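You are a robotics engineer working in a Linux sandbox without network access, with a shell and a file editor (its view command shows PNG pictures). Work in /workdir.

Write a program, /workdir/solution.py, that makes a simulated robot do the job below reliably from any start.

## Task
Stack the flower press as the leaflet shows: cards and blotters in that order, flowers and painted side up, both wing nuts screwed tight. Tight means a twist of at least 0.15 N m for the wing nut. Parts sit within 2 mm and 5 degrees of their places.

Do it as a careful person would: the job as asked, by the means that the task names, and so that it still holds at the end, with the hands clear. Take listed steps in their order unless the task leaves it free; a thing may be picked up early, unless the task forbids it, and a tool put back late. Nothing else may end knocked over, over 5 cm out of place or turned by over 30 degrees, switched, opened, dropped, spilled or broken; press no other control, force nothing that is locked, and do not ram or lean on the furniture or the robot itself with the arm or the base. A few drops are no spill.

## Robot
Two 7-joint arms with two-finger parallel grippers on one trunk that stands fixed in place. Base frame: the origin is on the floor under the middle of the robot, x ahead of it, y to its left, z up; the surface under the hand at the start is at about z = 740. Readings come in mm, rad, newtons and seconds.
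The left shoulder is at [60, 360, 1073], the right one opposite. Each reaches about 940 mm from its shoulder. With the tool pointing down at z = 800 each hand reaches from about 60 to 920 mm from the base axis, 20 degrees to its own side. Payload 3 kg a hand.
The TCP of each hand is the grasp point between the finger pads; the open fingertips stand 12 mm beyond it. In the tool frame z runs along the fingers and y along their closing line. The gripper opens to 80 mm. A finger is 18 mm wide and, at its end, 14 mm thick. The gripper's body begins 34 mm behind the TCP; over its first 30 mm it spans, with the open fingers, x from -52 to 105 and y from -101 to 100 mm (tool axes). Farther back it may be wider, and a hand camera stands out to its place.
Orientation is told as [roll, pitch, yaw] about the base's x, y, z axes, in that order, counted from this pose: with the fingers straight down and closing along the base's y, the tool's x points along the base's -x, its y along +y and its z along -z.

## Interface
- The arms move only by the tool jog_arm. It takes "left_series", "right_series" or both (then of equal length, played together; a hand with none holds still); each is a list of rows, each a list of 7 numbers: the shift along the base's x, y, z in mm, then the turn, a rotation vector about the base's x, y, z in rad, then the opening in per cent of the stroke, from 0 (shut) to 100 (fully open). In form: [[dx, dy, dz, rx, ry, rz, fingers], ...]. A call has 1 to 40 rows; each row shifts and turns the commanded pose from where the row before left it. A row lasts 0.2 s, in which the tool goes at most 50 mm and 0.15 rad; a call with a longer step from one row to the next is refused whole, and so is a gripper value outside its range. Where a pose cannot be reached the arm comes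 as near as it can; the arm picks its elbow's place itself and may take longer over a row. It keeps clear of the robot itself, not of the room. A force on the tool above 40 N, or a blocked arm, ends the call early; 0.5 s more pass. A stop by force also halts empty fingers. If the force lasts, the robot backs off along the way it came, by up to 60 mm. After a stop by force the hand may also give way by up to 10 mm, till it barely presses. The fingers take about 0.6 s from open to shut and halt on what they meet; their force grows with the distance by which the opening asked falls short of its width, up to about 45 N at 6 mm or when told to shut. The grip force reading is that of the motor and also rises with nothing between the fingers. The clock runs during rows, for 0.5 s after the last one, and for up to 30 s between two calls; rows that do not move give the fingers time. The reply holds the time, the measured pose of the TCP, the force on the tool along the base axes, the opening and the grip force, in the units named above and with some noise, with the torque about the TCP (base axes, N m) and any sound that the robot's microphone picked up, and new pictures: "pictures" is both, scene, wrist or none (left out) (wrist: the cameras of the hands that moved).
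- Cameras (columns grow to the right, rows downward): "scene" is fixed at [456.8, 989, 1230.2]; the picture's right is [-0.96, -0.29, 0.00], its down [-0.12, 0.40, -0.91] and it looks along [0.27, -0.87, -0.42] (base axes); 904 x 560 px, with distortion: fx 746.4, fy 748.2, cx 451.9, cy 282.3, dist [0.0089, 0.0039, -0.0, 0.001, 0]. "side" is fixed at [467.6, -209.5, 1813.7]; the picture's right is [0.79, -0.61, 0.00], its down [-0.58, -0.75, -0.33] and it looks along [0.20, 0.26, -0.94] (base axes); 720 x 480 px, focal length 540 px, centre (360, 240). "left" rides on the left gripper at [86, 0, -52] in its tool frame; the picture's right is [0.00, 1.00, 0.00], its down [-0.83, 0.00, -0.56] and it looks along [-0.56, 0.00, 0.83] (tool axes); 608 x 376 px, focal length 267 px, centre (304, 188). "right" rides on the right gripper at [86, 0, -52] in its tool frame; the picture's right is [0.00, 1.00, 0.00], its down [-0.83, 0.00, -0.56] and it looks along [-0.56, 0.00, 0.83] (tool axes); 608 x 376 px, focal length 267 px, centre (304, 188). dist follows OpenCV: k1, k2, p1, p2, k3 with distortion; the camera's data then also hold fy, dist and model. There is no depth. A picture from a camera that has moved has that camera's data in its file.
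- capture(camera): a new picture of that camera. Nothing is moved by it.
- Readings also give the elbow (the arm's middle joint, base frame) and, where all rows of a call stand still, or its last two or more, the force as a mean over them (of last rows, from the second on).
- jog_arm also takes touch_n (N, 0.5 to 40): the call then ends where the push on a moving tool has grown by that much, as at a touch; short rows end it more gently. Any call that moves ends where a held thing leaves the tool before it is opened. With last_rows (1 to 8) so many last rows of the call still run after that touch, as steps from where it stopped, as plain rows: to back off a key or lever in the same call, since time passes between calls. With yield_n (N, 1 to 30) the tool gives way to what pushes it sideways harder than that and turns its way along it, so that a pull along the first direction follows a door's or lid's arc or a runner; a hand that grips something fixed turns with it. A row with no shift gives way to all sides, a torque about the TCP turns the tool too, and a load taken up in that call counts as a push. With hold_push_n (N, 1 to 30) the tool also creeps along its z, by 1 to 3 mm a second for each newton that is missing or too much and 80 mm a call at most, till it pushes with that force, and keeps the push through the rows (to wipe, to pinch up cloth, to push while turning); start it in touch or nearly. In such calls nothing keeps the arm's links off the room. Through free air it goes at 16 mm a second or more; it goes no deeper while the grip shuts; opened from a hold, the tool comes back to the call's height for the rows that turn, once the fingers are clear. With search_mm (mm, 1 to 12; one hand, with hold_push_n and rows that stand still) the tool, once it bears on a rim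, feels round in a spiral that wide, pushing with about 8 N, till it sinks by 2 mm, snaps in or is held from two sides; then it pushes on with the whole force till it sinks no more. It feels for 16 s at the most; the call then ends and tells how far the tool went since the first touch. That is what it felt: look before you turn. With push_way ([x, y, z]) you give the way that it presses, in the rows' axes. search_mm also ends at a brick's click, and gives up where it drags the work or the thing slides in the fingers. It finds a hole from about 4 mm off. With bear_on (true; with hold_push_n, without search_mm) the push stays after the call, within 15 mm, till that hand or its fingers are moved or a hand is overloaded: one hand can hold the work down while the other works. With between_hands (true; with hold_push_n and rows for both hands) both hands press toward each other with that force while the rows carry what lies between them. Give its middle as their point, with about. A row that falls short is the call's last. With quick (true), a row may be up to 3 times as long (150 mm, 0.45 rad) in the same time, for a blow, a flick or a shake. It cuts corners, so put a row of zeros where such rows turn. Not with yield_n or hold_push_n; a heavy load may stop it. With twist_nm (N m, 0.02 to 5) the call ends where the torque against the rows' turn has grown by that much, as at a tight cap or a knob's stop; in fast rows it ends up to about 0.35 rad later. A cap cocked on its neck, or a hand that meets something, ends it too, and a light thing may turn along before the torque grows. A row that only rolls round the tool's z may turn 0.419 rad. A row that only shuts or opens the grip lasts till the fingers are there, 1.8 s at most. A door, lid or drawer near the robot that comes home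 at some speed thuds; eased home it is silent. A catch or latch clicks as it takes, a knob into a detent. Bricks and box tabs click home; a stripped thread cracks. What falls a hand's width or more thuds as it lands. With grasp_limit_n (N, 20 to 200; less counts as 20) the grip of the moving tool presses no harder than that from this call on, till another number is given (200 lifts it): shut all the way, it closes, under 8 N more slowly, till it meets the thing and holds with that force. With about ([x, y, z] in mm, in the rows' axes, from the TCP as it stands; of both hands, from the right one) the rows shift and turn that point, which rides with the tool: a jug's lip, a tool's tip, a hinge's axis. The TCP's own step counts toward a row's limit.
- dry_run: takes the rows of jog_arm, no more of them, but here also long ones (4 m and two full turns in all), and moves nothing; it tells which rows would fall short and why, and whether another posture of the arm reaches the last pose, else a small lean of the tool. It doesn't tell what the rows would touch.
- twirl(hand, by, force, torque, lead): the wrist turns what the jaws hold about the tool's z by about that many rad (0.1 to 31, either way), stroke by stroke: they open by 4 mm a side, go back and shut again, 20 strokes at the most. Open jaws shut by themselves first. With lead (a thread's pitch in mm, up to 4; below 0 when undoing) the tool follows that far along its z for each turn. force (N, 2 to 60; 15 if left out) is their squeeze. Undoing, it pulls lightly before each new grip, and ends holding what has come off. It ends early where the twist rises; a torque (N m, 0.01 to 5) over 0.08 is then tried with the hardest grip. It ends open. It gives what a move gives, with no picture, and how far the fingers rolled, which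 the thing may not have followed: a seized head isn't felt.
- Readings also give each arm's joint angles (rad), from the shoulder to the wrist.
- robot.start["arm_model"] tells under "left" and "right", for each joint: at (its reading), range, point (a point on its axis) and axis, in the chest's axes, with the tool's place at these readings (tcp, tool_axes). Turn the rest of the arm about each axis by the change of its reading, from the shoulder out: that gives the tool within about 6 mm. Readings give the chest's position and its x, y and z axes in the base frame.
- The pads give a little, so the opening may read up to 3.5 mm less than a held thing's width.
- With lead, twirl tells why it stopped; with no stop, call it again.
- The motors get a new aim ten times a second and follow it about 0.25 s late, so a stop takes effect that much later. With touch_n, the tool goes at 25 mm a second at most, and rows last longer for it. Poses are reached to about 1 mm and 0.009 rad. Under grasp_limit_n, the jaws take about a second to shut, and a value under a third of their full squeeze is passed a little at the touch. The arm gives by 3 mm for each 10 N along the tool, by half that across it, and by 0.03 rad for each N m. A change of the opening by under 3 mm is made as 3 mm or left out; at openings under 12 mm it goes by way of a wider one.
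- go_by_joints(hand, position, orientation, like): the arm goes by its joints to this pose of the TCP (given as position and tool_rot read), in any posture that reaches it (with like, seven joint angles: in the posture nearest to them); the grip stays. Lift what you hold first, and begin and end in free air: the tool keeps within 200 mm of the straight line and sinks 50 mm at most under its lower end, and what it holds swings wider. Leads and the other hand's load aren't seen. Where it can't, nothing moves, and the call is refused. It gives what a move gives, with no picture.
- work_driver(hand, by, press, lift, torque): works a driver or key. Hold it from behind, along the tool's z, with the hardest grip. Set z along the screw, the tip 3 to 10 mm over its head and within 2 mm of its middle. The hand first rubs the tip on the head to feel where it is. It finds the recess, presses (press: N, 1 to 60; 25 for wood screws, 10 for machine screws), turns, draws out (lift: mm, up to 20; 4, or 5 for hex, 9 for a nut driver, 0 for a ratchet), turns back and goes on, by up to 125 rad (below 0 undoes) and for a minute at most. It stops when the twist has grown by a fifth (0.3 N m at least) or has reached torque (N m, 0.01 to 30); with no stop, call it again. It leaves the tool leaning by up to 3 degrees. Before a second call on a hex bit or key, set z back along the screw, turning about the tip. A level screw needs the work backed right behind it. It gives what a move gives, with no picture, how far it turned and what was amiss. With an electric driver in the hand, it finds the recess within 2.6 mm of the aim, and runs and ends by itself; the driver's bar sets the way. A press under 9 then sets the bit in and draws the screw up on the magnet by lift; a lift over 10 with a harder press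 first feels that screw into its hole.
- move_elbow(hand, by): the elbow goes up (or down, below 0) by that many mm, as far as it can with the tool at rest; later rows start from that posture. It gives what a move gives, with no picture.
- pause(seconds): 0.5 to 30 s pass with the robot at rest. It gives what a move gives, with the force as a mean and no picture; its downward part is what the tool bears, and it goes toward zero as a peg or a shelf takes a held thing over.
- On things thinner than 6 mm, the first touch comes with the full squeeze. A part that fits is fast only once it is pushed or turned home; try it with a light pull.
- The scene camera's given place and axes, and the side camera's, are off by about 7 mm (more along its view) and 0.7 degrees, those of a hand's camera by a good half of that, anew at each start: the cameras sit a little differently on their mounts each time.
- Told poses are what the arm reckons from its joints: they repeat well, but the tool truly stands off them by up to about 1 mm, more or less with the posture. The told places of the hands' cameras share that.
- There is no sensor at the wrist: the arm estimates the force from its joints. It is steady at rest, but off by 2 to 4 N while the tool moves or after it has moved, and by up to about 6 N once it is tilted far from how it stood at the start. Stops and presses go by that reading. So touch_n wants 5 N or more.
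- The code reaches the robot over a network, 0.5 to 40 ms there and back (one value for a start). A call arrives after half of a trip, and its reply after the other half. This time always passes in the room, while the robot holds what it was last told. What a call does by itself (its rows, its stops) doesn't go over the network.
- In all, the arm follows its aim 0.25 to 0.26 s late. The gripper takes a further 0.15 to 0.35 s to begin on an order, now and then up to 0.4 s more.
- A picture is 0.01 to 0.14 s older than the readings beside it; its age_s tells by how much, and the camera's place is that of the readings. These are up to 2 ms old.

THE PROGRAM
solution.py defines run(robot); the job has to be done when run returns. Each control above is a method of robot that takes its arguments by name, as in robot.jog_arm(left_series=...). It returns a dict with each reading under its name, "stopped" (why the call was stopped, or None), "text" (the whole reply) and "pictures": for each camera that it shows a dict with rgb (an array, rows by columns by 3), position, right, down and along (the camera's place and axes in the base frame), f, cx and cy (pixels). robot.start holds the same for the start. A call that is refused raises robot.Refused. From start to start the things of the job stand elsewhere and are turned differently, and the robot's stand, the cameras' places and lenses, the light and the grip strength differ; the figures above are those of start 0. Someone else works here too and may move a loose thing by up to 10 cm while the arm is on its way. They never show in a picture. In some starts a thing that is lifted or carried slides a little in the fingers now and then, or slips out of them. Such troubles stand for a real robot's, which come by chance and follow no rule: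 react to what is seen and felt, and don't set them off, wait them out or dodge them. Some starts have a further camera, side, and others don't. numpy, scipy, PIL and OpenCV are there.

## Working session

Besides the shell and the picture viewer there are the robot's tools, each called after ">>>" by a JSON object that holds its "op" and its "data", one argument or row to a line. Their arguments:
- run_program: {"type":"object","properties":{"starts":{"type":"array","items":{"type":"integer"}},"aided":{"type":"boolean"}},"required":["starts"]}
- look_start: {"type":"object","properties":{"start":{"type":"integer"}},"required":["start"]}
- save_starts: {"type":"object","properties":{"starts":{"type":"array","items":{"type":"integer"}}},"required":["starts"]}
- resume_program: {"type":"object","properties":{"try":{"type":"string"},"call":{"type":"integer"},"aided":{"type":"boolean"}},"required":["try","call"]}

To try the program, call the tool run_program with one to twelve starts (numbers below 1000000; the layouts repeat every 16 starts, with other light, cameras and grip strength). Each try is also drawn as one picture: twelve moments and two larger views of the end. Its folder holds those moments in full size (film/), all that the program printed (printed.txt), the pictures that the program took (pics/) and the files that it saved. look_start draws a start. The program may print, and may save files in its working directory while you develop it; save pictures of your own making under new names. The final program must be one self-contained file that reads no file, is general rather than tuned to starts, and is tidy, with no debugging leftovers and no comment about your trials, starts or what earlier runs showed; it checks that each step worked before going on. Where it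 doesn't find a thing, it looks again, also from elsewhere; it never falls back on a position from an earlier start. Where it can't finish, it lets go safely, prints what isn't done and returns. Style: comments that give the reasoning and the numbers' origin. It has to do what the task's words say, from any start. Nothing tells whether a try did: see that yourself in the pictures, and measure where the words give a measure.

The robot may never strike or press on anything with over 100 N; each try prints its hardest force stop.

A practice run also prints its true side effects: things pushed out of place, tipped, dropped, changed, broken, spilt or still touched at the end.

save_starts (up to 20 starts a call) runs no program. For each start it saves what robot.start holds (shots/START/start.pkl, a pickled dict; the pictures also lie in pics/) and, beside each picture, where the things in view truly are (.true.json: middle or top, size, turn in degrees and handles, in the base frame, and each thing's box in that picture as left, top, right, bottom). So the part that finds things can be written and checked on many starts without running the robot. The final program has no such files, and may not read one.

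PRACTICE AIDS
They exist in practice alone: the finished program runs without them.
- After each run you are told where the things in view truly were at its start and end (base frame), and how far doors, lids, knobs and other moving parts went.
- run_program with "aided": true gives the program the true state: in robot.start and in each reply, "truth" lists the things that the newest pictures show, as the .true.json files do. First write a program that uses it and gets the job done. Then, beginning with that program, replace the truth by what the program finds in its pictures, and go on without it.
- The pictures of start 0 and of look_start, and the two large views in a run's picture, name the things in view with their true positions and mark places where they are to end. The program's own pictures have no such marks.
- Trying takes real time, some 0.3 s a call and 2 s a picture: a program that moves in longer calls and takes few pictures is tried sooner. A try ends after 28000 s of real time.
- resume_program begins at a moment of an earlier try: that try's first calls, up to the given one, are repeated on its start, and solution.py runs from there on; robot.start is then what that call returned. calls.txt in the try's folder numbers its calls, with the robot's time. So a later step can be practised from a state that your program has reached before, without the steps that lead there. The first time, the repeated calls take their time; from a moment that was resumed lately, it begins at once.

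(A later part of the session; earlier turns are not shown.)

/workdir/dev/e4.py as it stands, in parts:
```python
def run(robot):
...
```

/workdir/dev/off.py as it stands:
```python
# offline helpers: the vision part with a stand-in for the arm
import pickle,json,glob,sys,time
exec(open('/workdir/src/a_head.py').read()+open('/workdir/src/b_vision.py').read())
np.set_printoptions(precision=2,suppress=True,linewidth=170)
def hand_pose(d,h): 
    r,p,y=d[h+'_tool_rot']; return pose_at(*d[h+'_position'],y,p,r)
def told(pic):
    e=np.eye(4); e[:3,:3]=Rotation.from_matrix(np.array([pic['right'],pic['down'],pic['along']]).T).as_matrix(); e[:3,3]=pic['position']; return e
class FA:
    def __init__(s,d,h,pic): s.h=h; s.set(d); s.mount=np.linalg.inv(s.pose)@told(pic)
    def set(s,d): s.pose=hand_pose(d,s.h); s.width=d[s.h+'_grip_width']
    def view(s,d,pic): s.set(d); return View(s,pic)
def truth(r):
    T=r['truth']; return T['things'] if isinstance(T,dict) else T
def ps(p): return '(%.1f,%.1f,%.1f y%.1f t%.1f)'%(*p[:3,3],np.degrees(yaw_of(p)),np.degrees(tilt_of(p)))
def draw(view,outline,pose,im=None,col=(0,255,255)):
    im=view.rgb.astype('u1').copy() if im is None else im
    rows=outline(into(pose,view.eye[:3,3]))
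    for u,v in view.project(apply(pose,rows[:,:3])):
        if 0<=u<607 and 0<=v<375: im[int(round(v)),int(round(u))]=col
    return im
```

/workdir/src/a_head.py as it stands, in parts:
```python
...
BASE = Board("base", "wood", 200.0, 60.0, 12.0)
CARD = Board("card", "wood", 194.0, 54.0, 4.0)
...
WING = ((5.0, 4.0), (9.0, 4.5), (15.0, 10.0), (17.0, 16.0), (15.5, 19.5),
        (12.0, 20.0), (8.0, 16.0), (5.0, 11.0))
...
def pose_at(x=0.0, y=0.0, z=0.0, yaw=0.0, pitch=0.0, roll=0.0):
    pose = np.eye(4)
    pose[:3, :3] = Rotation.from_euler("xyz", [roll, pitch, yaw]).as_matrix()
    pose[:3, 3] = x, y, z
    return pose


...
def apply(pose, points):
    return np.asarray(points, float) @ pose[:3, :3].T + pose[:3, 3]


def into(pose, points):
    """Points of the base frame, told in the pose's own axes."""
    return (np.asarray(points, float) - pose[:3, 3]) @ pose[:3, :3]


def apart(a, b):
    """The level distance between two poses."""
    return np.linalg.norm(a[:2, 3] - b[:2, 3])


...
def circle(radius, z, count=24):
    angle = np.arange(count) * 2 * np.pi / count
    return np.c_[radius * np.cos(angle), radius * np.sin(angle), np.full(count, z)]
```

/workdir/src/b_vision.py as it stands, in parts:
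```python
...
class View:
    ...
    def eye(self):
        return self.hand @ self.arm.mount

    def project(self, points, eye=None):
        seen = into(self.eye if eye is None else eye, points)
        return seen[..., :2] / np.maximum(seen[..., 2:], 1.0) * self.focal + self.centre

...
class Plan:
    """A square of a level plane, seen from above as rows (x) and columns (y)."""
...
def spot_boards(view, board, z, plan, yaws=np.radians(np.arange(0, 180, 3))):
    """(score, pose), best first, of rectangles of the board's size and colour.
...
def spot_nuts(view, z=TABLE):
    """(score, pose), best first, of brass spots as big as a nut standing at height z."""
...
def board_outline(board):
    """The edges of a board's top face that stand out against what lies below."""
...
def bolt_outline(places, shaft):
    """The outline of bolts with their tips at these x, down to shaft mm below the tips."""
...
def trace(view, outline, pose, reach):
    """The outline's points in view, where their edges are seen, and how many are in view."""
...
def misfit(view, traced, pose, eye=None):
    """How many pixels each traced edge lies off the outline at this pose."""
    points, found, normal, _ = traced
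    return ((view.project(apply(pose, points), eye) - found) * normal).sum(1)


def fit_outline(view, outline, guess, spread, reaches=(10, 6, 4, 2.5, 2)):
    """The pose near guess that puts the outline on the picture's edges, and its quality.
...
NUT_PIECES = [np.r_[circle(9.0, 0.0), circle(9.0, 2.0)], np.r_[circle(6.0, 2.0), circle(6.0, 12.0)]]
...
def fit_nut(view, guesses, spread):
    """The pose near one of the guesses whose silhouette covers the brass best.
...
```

```bash
cd /workdir/dev; cat > t_geo.py <<'E'
from off import *
import off
from scipy.optimize import minimize
M=pickle.load(open('mounts.pkl','rb')); NUT=[]; ims=[]
for run in('008_start0','008_start1','008_start6','008_start8'):
    log=pickle.load(open(f'../runs/{run}/log.pkl','rb'))
    L=[l for l in log if l[0]=='base']; arm=FA(L[0][3],'left',L[0][2]['pictures']['left']); m0=arm.mount; arm.mount=M[run,'left']
    vs=[arm.view(l[3],l[2]['pictures']['left']) for l in L]; t=[t for t in truth(L[0][2]) if t['name']=='press base'][0]
    x=np.array([*t['centre'][:2],751,np.radians(t['yaw']),1,1.])
    for reach in(6,4,3,2):
        tr=[trace(v,board_outline(BASE),pose_at(*x[:4])@np.diag([x[4],x[5],1,1]),reach) for v in vs]
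        f=lambda x:np.concatenate([misfit(v,a,pose_at(*x[:4])@np.diag([x[4],x[5],1,1])) for v,a in zip(vs,tr)])
        x=least_squares(f,x,loss='soft_l1',f_scale=.4,x_scale=[1,1,1,.01,.01,.01]).x
    y=np.array([x[0],x[1],797,x[3],1,0.])
    def fb(y):
        out=[]
        for v,(p,a,b,c) in zip(vs,tr):
            p=p.copy(); c0=np.sign(p[:,0])*82; p[:,0]=c0*y[4]+(p[:,0]-c0)*(1+y[5]/3); p[:,1]*=1+y[5]/3
            out.append(misfit(v,(p,a,b,c),pose_at(*y[:4])))
        return np.concatenate(out)
    for reach in(3,3,2,2):
        tr=[trace(v,bolt_outline((-82,82),25),pose_at(*y[:4]),reach) for v in vs]
        y=least_squares(fb,y,loss='soft_l1',f_scale=.4,x_scale=[1,1,1,.01,.01,1]).x
    print(run,t['centre'],'base',x[:3],x[4]*200,x[5]*60,'mad %.2f'%np.median(abs(f(x))) if 0 else '','bolts',y[:3],y[4]*82,3+y[5],np.median(abs(fb(y))))
    for k in(1,2):
        v=vs[k]; P=pose_at(*y[:4]); im=v.rgb.astype('u1')
        for b in(-82,82):
            u=v.project(apply(P,(b,0,-8))); 
            if 0<u[0]<608 and 0<u[1]<376:
                A=np.array([[5,0,110-5*u[0]],[0,5,110-5*u[1]]]); c=cv2.warpAffine(im,A,(220,220),flags=cv2.INTER_CUBIC)
                for q in v.project(apply(P,bolt_outline((b,),25)(into(P,v.eye[:3,3]))[:,:3])): cv2.circle(c,tuple(np.round(A@[*q,1]).astype(int).tolist()),1,(0,255,255),-1)
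                ims.append(c)
    for l in log:
        if l[0]=='nut':
            v=arm.view(l[3],l[2]['pictures']['left']); sp=sorted(spot_nuts(v),key=lambda s:apart(s[1],v.hand))
            p,q=fit_nut(v,[sp[0][1]@pose_at(yaw=a) for a in np.arange(12)*np.pi/12],np.array([5,5,0,.4,0,0]))
            if q>.7: NUT.append([v,p])
    if run[-1]=='6':
        L=[l for l in log if l[1]=='left' and l[0]=='sheet']; arm2=FA(L[0][3],'left',L[0][2]['pictures']['left']); ex=[]
        for l in L[1:4]:
            v=arm2.view(l[3],l[2]['pictures']['left']); c=v.hand[:3,3]; sp=[s for s in spot_boards(v,CARD,758,Plan(c[0],c[1],140,2.)) if np.linalg.norm(s[1][:2,3]-c[:2])<30]
            p,q=fit_outline(v,board_outline(CARD),sp[0][1],np.array([4,4,6,.03,.015,.015])); ex.append(cv2.resize(draw(v,board_outline(CARD),p,draw(v,board_outline(CARD),sp[0][1],None,(255,0,255))),(513,317),interpolation=cv2.INTER_AREA))
def setp(g):
    W=g[4:].reshape(-1,2); off.NUT_PIECES[:]=[np.r_[circle(g[0],0.),circle(g[0],g[1])],np.r_[circle(g[2],2.),circle(g[2],g[3])]]+[np.array([(s*r,y,z) for r,z in W for y in(-1.5,1.5)]) for s in(1,-1)]
g=np.r_[9,2,6,12,np.ravel(WING)]
def sc(g,sp=np.zeros(6)):
    setp(g); r=[fit_nut(v,[p],sp) for v,p in NUT]
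    if sp.any():
        for n,(p,q) in zip(NUT,r): n[1]=p
    return np.mean([q for p,q in r])
for size in(1.5,1,1,.6,.6,.3,.3):
    best=sc(g,np.array([1,1,0,.1,0,0]))
    for i in range(len(g)):
        for s in(1,-1):
            t=g.copy(); t[i]+=s*size*(.4 if i in(0,2) else 1); q=sc(t)
            if q>best: g,best=t,q
print(best,g); setp(g); print(*[ps(p) for v,p in NUT]); print(np.array([fit_nut(v,[p],np.zeros(6))[1] for v,p in NUT]))
nn=[]
for v,p in NUT[::2][:7]:
    u=v.project(apply(p,(0,0,9))); A=np.array([[2.5,0,110-2.5*u[0]],[0,2.5,110-2.5*u[1]]]); c=cv2.warpAffine(v.rgb.astype('u1'),A,(220,220),flags=cv2.INTER_CUBIC)
    for pc in off.NUT_PIECES: cv2.polylines(c,[cv2.convexHull(np.round(np.c_[v.project(apply(p,pc)),np.ones(len(pc))]@A.T).astype('i4'))],True,(0,255,255),1)
    nn.append(c)
ims=(ims*2)[:14]; nn=(nn*2)[:7]
cv2.imwrite('../pics/m1.png',np.vstack([np.hstack(ims[:7]),np.hstack(ims[7:]),np.hstack(nn),np.pad(np.hstack(ex),((0,0),(0,1),(0,0)))])[...,::-1])
E
time python3 t_geo.py
```

```text
008_start0 [632.0, 134.0, 768.0] base [631.98 133.32 751.31] 199.92524407107496 59.7047618186372  bolts [631.94 133.64 797.15] 81.6896754955438 2.7980515852835954 0.5435807457019761
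008_start1 [572.0, 36.0, 768.0] base [572.48  36.41 751.18] 199.54145197192082 59.97922376007557  bolts [573.17  36.79 796.47] 81.56003477722503 2.8355315310745137 0.9342119962577691
008_start6 [556.0, 189.0, 768.0] base [556.81 188.29 751.74] 199.38177277065475 59.2625773154561  bolts [556.28 188.18 797.5 ] 81.89054830408493 2.734524610166171 0.8113917275253015
008_start8 [605.0, 64.0, 768.0] base [605.07  63.42 751.29] 199.6132077878777 59.87276581992389  bolts [605.16  63.48 796.81] 81.89461553874723 2.8458575692049473 0.516899899223362
0.8964620850695254 [ 8.76  2.6   5.88  9.6   4.6   4.4  10.3   3.5  15.3  10.3  15.8  15.8  14.8  18.6  13.2  18.5   9.5  14.5   8.1  11.  ]
(788.5,104.5,740.0 y149.1 t0.0) (736.9,38.5,740.0 y7.7 t0.0) (737.0,38.4,740.0 y9.2 t0.0) (736.6,38.8,740.0 y-172.0 t0.0) (735.4,-1.0,740.0 y77.8 t0.0) (735.4,-0.6,740.0 y78.2 t0.0) (736.1,-0.5,740.0 y78.0 t0.0) (692.5,158.9,740.0 y60.0 t0.0) (692.8,158.2,740.0 y60.8 t0.0) (692.8,157.6,740.0 y60.3 t0.0) (692.9,157.6,740.0 y61.0 t0.0) (613.9,220.8,740.0 y111.5 t0.0) (614.0,220.9,740.0 y111.8 t0.0) (614.0,221.4,740.0 y111.3 t0.0)
[0.9  0.92 0.91 0.93 0.91 0.91 0.91 0.83 0.93 0.93 0.88 0.85 0.84 0.91]
real	0m20.129s
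user	0m20.021s
sys	0m0.273s
```

View /workdir/pics/m1.png

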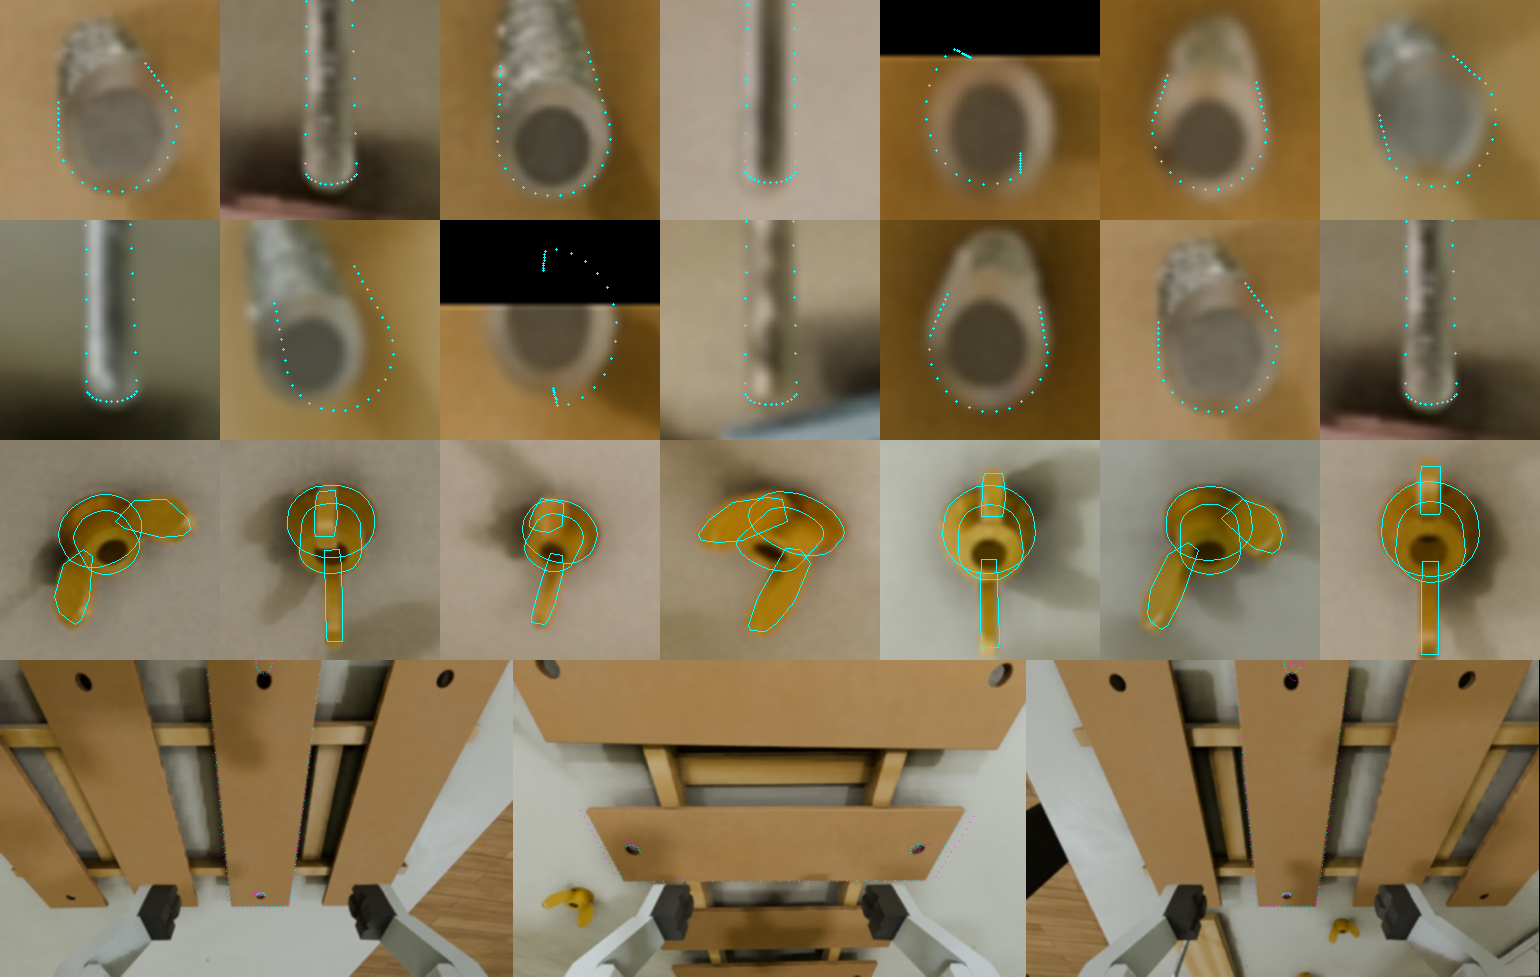

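```bash
cd /workdir; head -14 runs/013_start1/printed.txt | cut -c1-170; echo; head -12 runs/010_start1/printed.txt | cut -c1-190;  grep -n "hold_push\|touch" runs/010_start1/calls.txt | tail -5 | cut -c1-220; python3 - <<'E'
import pickle
log=pickle.load(open('/workdir/runs/008_start1/log.pkl','rb'))
for t,h,r,d in log[-5:]:
    T=r['truth']; T=T['things'] if isinstance(T,dict) else T
    print(t,d['time_s'],d['left_position'],[(x['centre'],x['yaw']) for x in T if 'nut' in x['name']])
E
```

```text
shut t=293 559.4,62.3,807.0 -0.004 F -0.6,1.3,-2.1 Tz 0.07 w 11.2 g 33.9 |  base 555,-20,768 y88 t0  nut 559,62,797 y1 t0 
A t=295 559.7,60.9,805.0 -0.902 F -5.6,1.4,16.4 Tz 0.05 w 10.4 g 33.9 |  base 555,-20,768 y88 t0  nut 559,62,797 y-32 t0 
A t=296 559.7,60.8,804.8 -1.026 F -5.9,0.8,17.3 Tz 0.02 w 10.8 g 33.8 |  base 556,-20,768 y88 t0  nut 559,62,797 y-39 t0 
A t=297 559.7,60.7,804.7 -1.143 F -6.2,2.0,21.0 Tz 0.07 w 10.8 g 34.5 |  base 556,-20,768 y88 t0  nut 559,62,797 y-46 t0 
A t=298 559.6,60.6,804.6 -1.265 F -5.3,2.6,19.9 Tz 0.01 w 10.8 g 34.2 |  base 556,-20,768 y88 t0  nut 559,62,797 y-53 t0 
A t=300 559.5,60.6,804.5 -1.386 F -5.6,2.3,19.3 Tz 0.11 w 10.8 g 34.2 |  base 556,-20,768 y88 t0  nut 559,62,797 y-59 t0 
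A t=301 559.6,60.5,804.3 -1.503 F -5.6,3.7,22.6 Tz -0.06 w 10.8 g 33.7 |  base 556,-20,768 y88 t0  nut 559,62,797 y-66 t0 
A t=302 559.5,60.5,804.2 -1.623 F -3.8,1.2,18.3 Tz 0.07 w 10.8 g 34.2 |  base 556,-20,768 y87 t0  nut 559,62,797 y-73 t0 
A t=303 559.4,60.6,804.1 -1.742 F -4.8,0.8,19.6 Tz 0.22 w 10.8 g 33.9 |  base 556,-20,768 y87 t0  nut 560,62,797 y-79 t0 
A t=304 559.4,60.6,803.9 -1.857 F -6.3,2.5,19.2 Tz 0.24 w 10.8 g 33.6 |  base 556,-20,768 y87 t0  nut 560,62,797 y-85 t0 
A t=305 559.3,60.6,803.8 -1.979 F -5.7,2.4,20.4 Tz 0.16 w 10.8 g 34.0 |  base 556,-20,768 y87 t0  nut 560,62,797 y-92 t0 
A t=306 559.6,61.1,802.9 -2.089 F -7.7,3.5,21.8 Tz 0.5 w 11.2 g 34.0 |  base 555,-20,768 y86 t0  nut 560,62,797 y-94 t0 
open t=308 559.9,61.2,802.9 -2.086 F -0.3,-0.5,0.0 Tz -0.01 w 47.9 g 0.2 |  base 553,-20,768 y85 t0  nut 560,62,797 y-96 t0 
[-0.03034166 -0.43390598  0.9004471 ]

touch t=191 559.9,62.8,809.7 -1.575 F -0.6,1.5,0.6 Tz 0.17 w 11.2 g 29.3 | the force on the tool changed by as much as was as base 560,-20,768 y90 t0  nut 560,62,803 y-91 t0 
push t=193 559.9,62.8,809.6 -1.575 F -2.1,2.6,5.2 Tz 0.17 w 11.2 g 29.3 |  base 560,-20,768 y90 t0  nut 560,62,803 y-91 t0 
on t=195 560.4,62.3,809.3 -3.138 F 0.6,1.9,4.6 Tz 0.06 w 11.2 g 28.9 |  base 560,-20,768 y90 t0  nut 560,62,802 y180 t0 
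on0 t=204 558.6,62.2,807.1 3.133 F -1.2,1.3,-0.6 Tz -0.1 w 11.5 g 27.9 |  base 558,-20,769 y90 t0  nut 558,62,802 y0 t0 
on1 t=211 560.0,61.5,808.9 -0.698 F -1.0,0.6,-0.4 Tz -0.06 w 11.2 g 28.2 | the torque grew by the amount asked; the commanded base 558,-19,768 y90 t0  nut 558,63,802 y-40 t0 
base 52.0 [614.0, 102.5, 829.4] [([659.0, -126.0, 750.0], 10.0), ([734.0, -1.0, 750.0], -102.0)]
nut 55.2 [677.9, -10.3, 823.5] [([659.0, -126.0, 750.0], 10.0), ([734.0, -1.0, 750.0], -102.0)]
nut 56.6 [632.8, -17.8, 803.8] [([659.0, -126.0, 750.0], 10.0), ([734.0, -1.0, 750.0], -102.0)]
nut 57.7 [603.6, -23.5, 794.2] [([659.0, -126.0, 750.0], 10.0), ([734.0, -1.0, 750.0], -102.0)]
nut 59.9 [603.8, -23.6, 793.7] [([659.0, -126.0, 750.0], 10.0), ([734.0, -1.0, 750.0], -102.0)]
```

```bash
cd /workdir; tail -14 runs/008_start1/calls.txt | cut -c1-260; python3 - <<'E'
import pickle
log=pickle.load(open('/workdir/runs/008_start1/log.pkl','rb'))
for t,h,r,d in log[-7:-2]:
    print(t,d['time_s'],d['left_position'],d['left_tool_rot'],d['left_joint angles'],d['stopped'],'|',d['text'].split(']]')[-1][:300])
E
```

```text
35 43.9 s jog_arm
36 43.9 s capture
37 47.2 s jog_arm
38 47.2 s capture
39 52.0 s jog_arm
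40 52.0 s capture
41 55.2 s jog_arm
42 55.2 s capture
43 56.6 s jog_arm
44 56.6 s capture
45 57.7 s jog_arm
46 57.8 s capture
47 59.9 s jog_arm
48 59.9 s capture
base 43.9 [613.9, 102.6, 819.3] [0.0, 0.002, -2.129] [0.099, 0.593, 0.339, 1.972, -0.325, 0.628, -1.478] None | 
base 47.2 [614.2, 102.8, 819.7] [-0.003, -0.002, -0.553] [0.38, 0.56, 0.052, 1.981, -0.044, 0.599, -0.091] None | 
base 52.0 [614.0, 102.5, 829.4] [0.0, 0.0, 3.112] [-0.106, 0.632, 0.555, 1.96, -0.511, 0.691, -2.405] None | 
nut 55.2 [677.9, -10.3, 823.5] [-0.002, 0.002, 1.557] [-0.264, 1.466, 1.36, 1.372, -1.424, 1.384, -3.644] None | 
nut 56.6 [632.8, -17.8, 803.8] [-0.002, 0.002, 1.557] [-0.319, 1.45, 1.326, 1.541, -1.44, 1.33, -3.534] None | 
```

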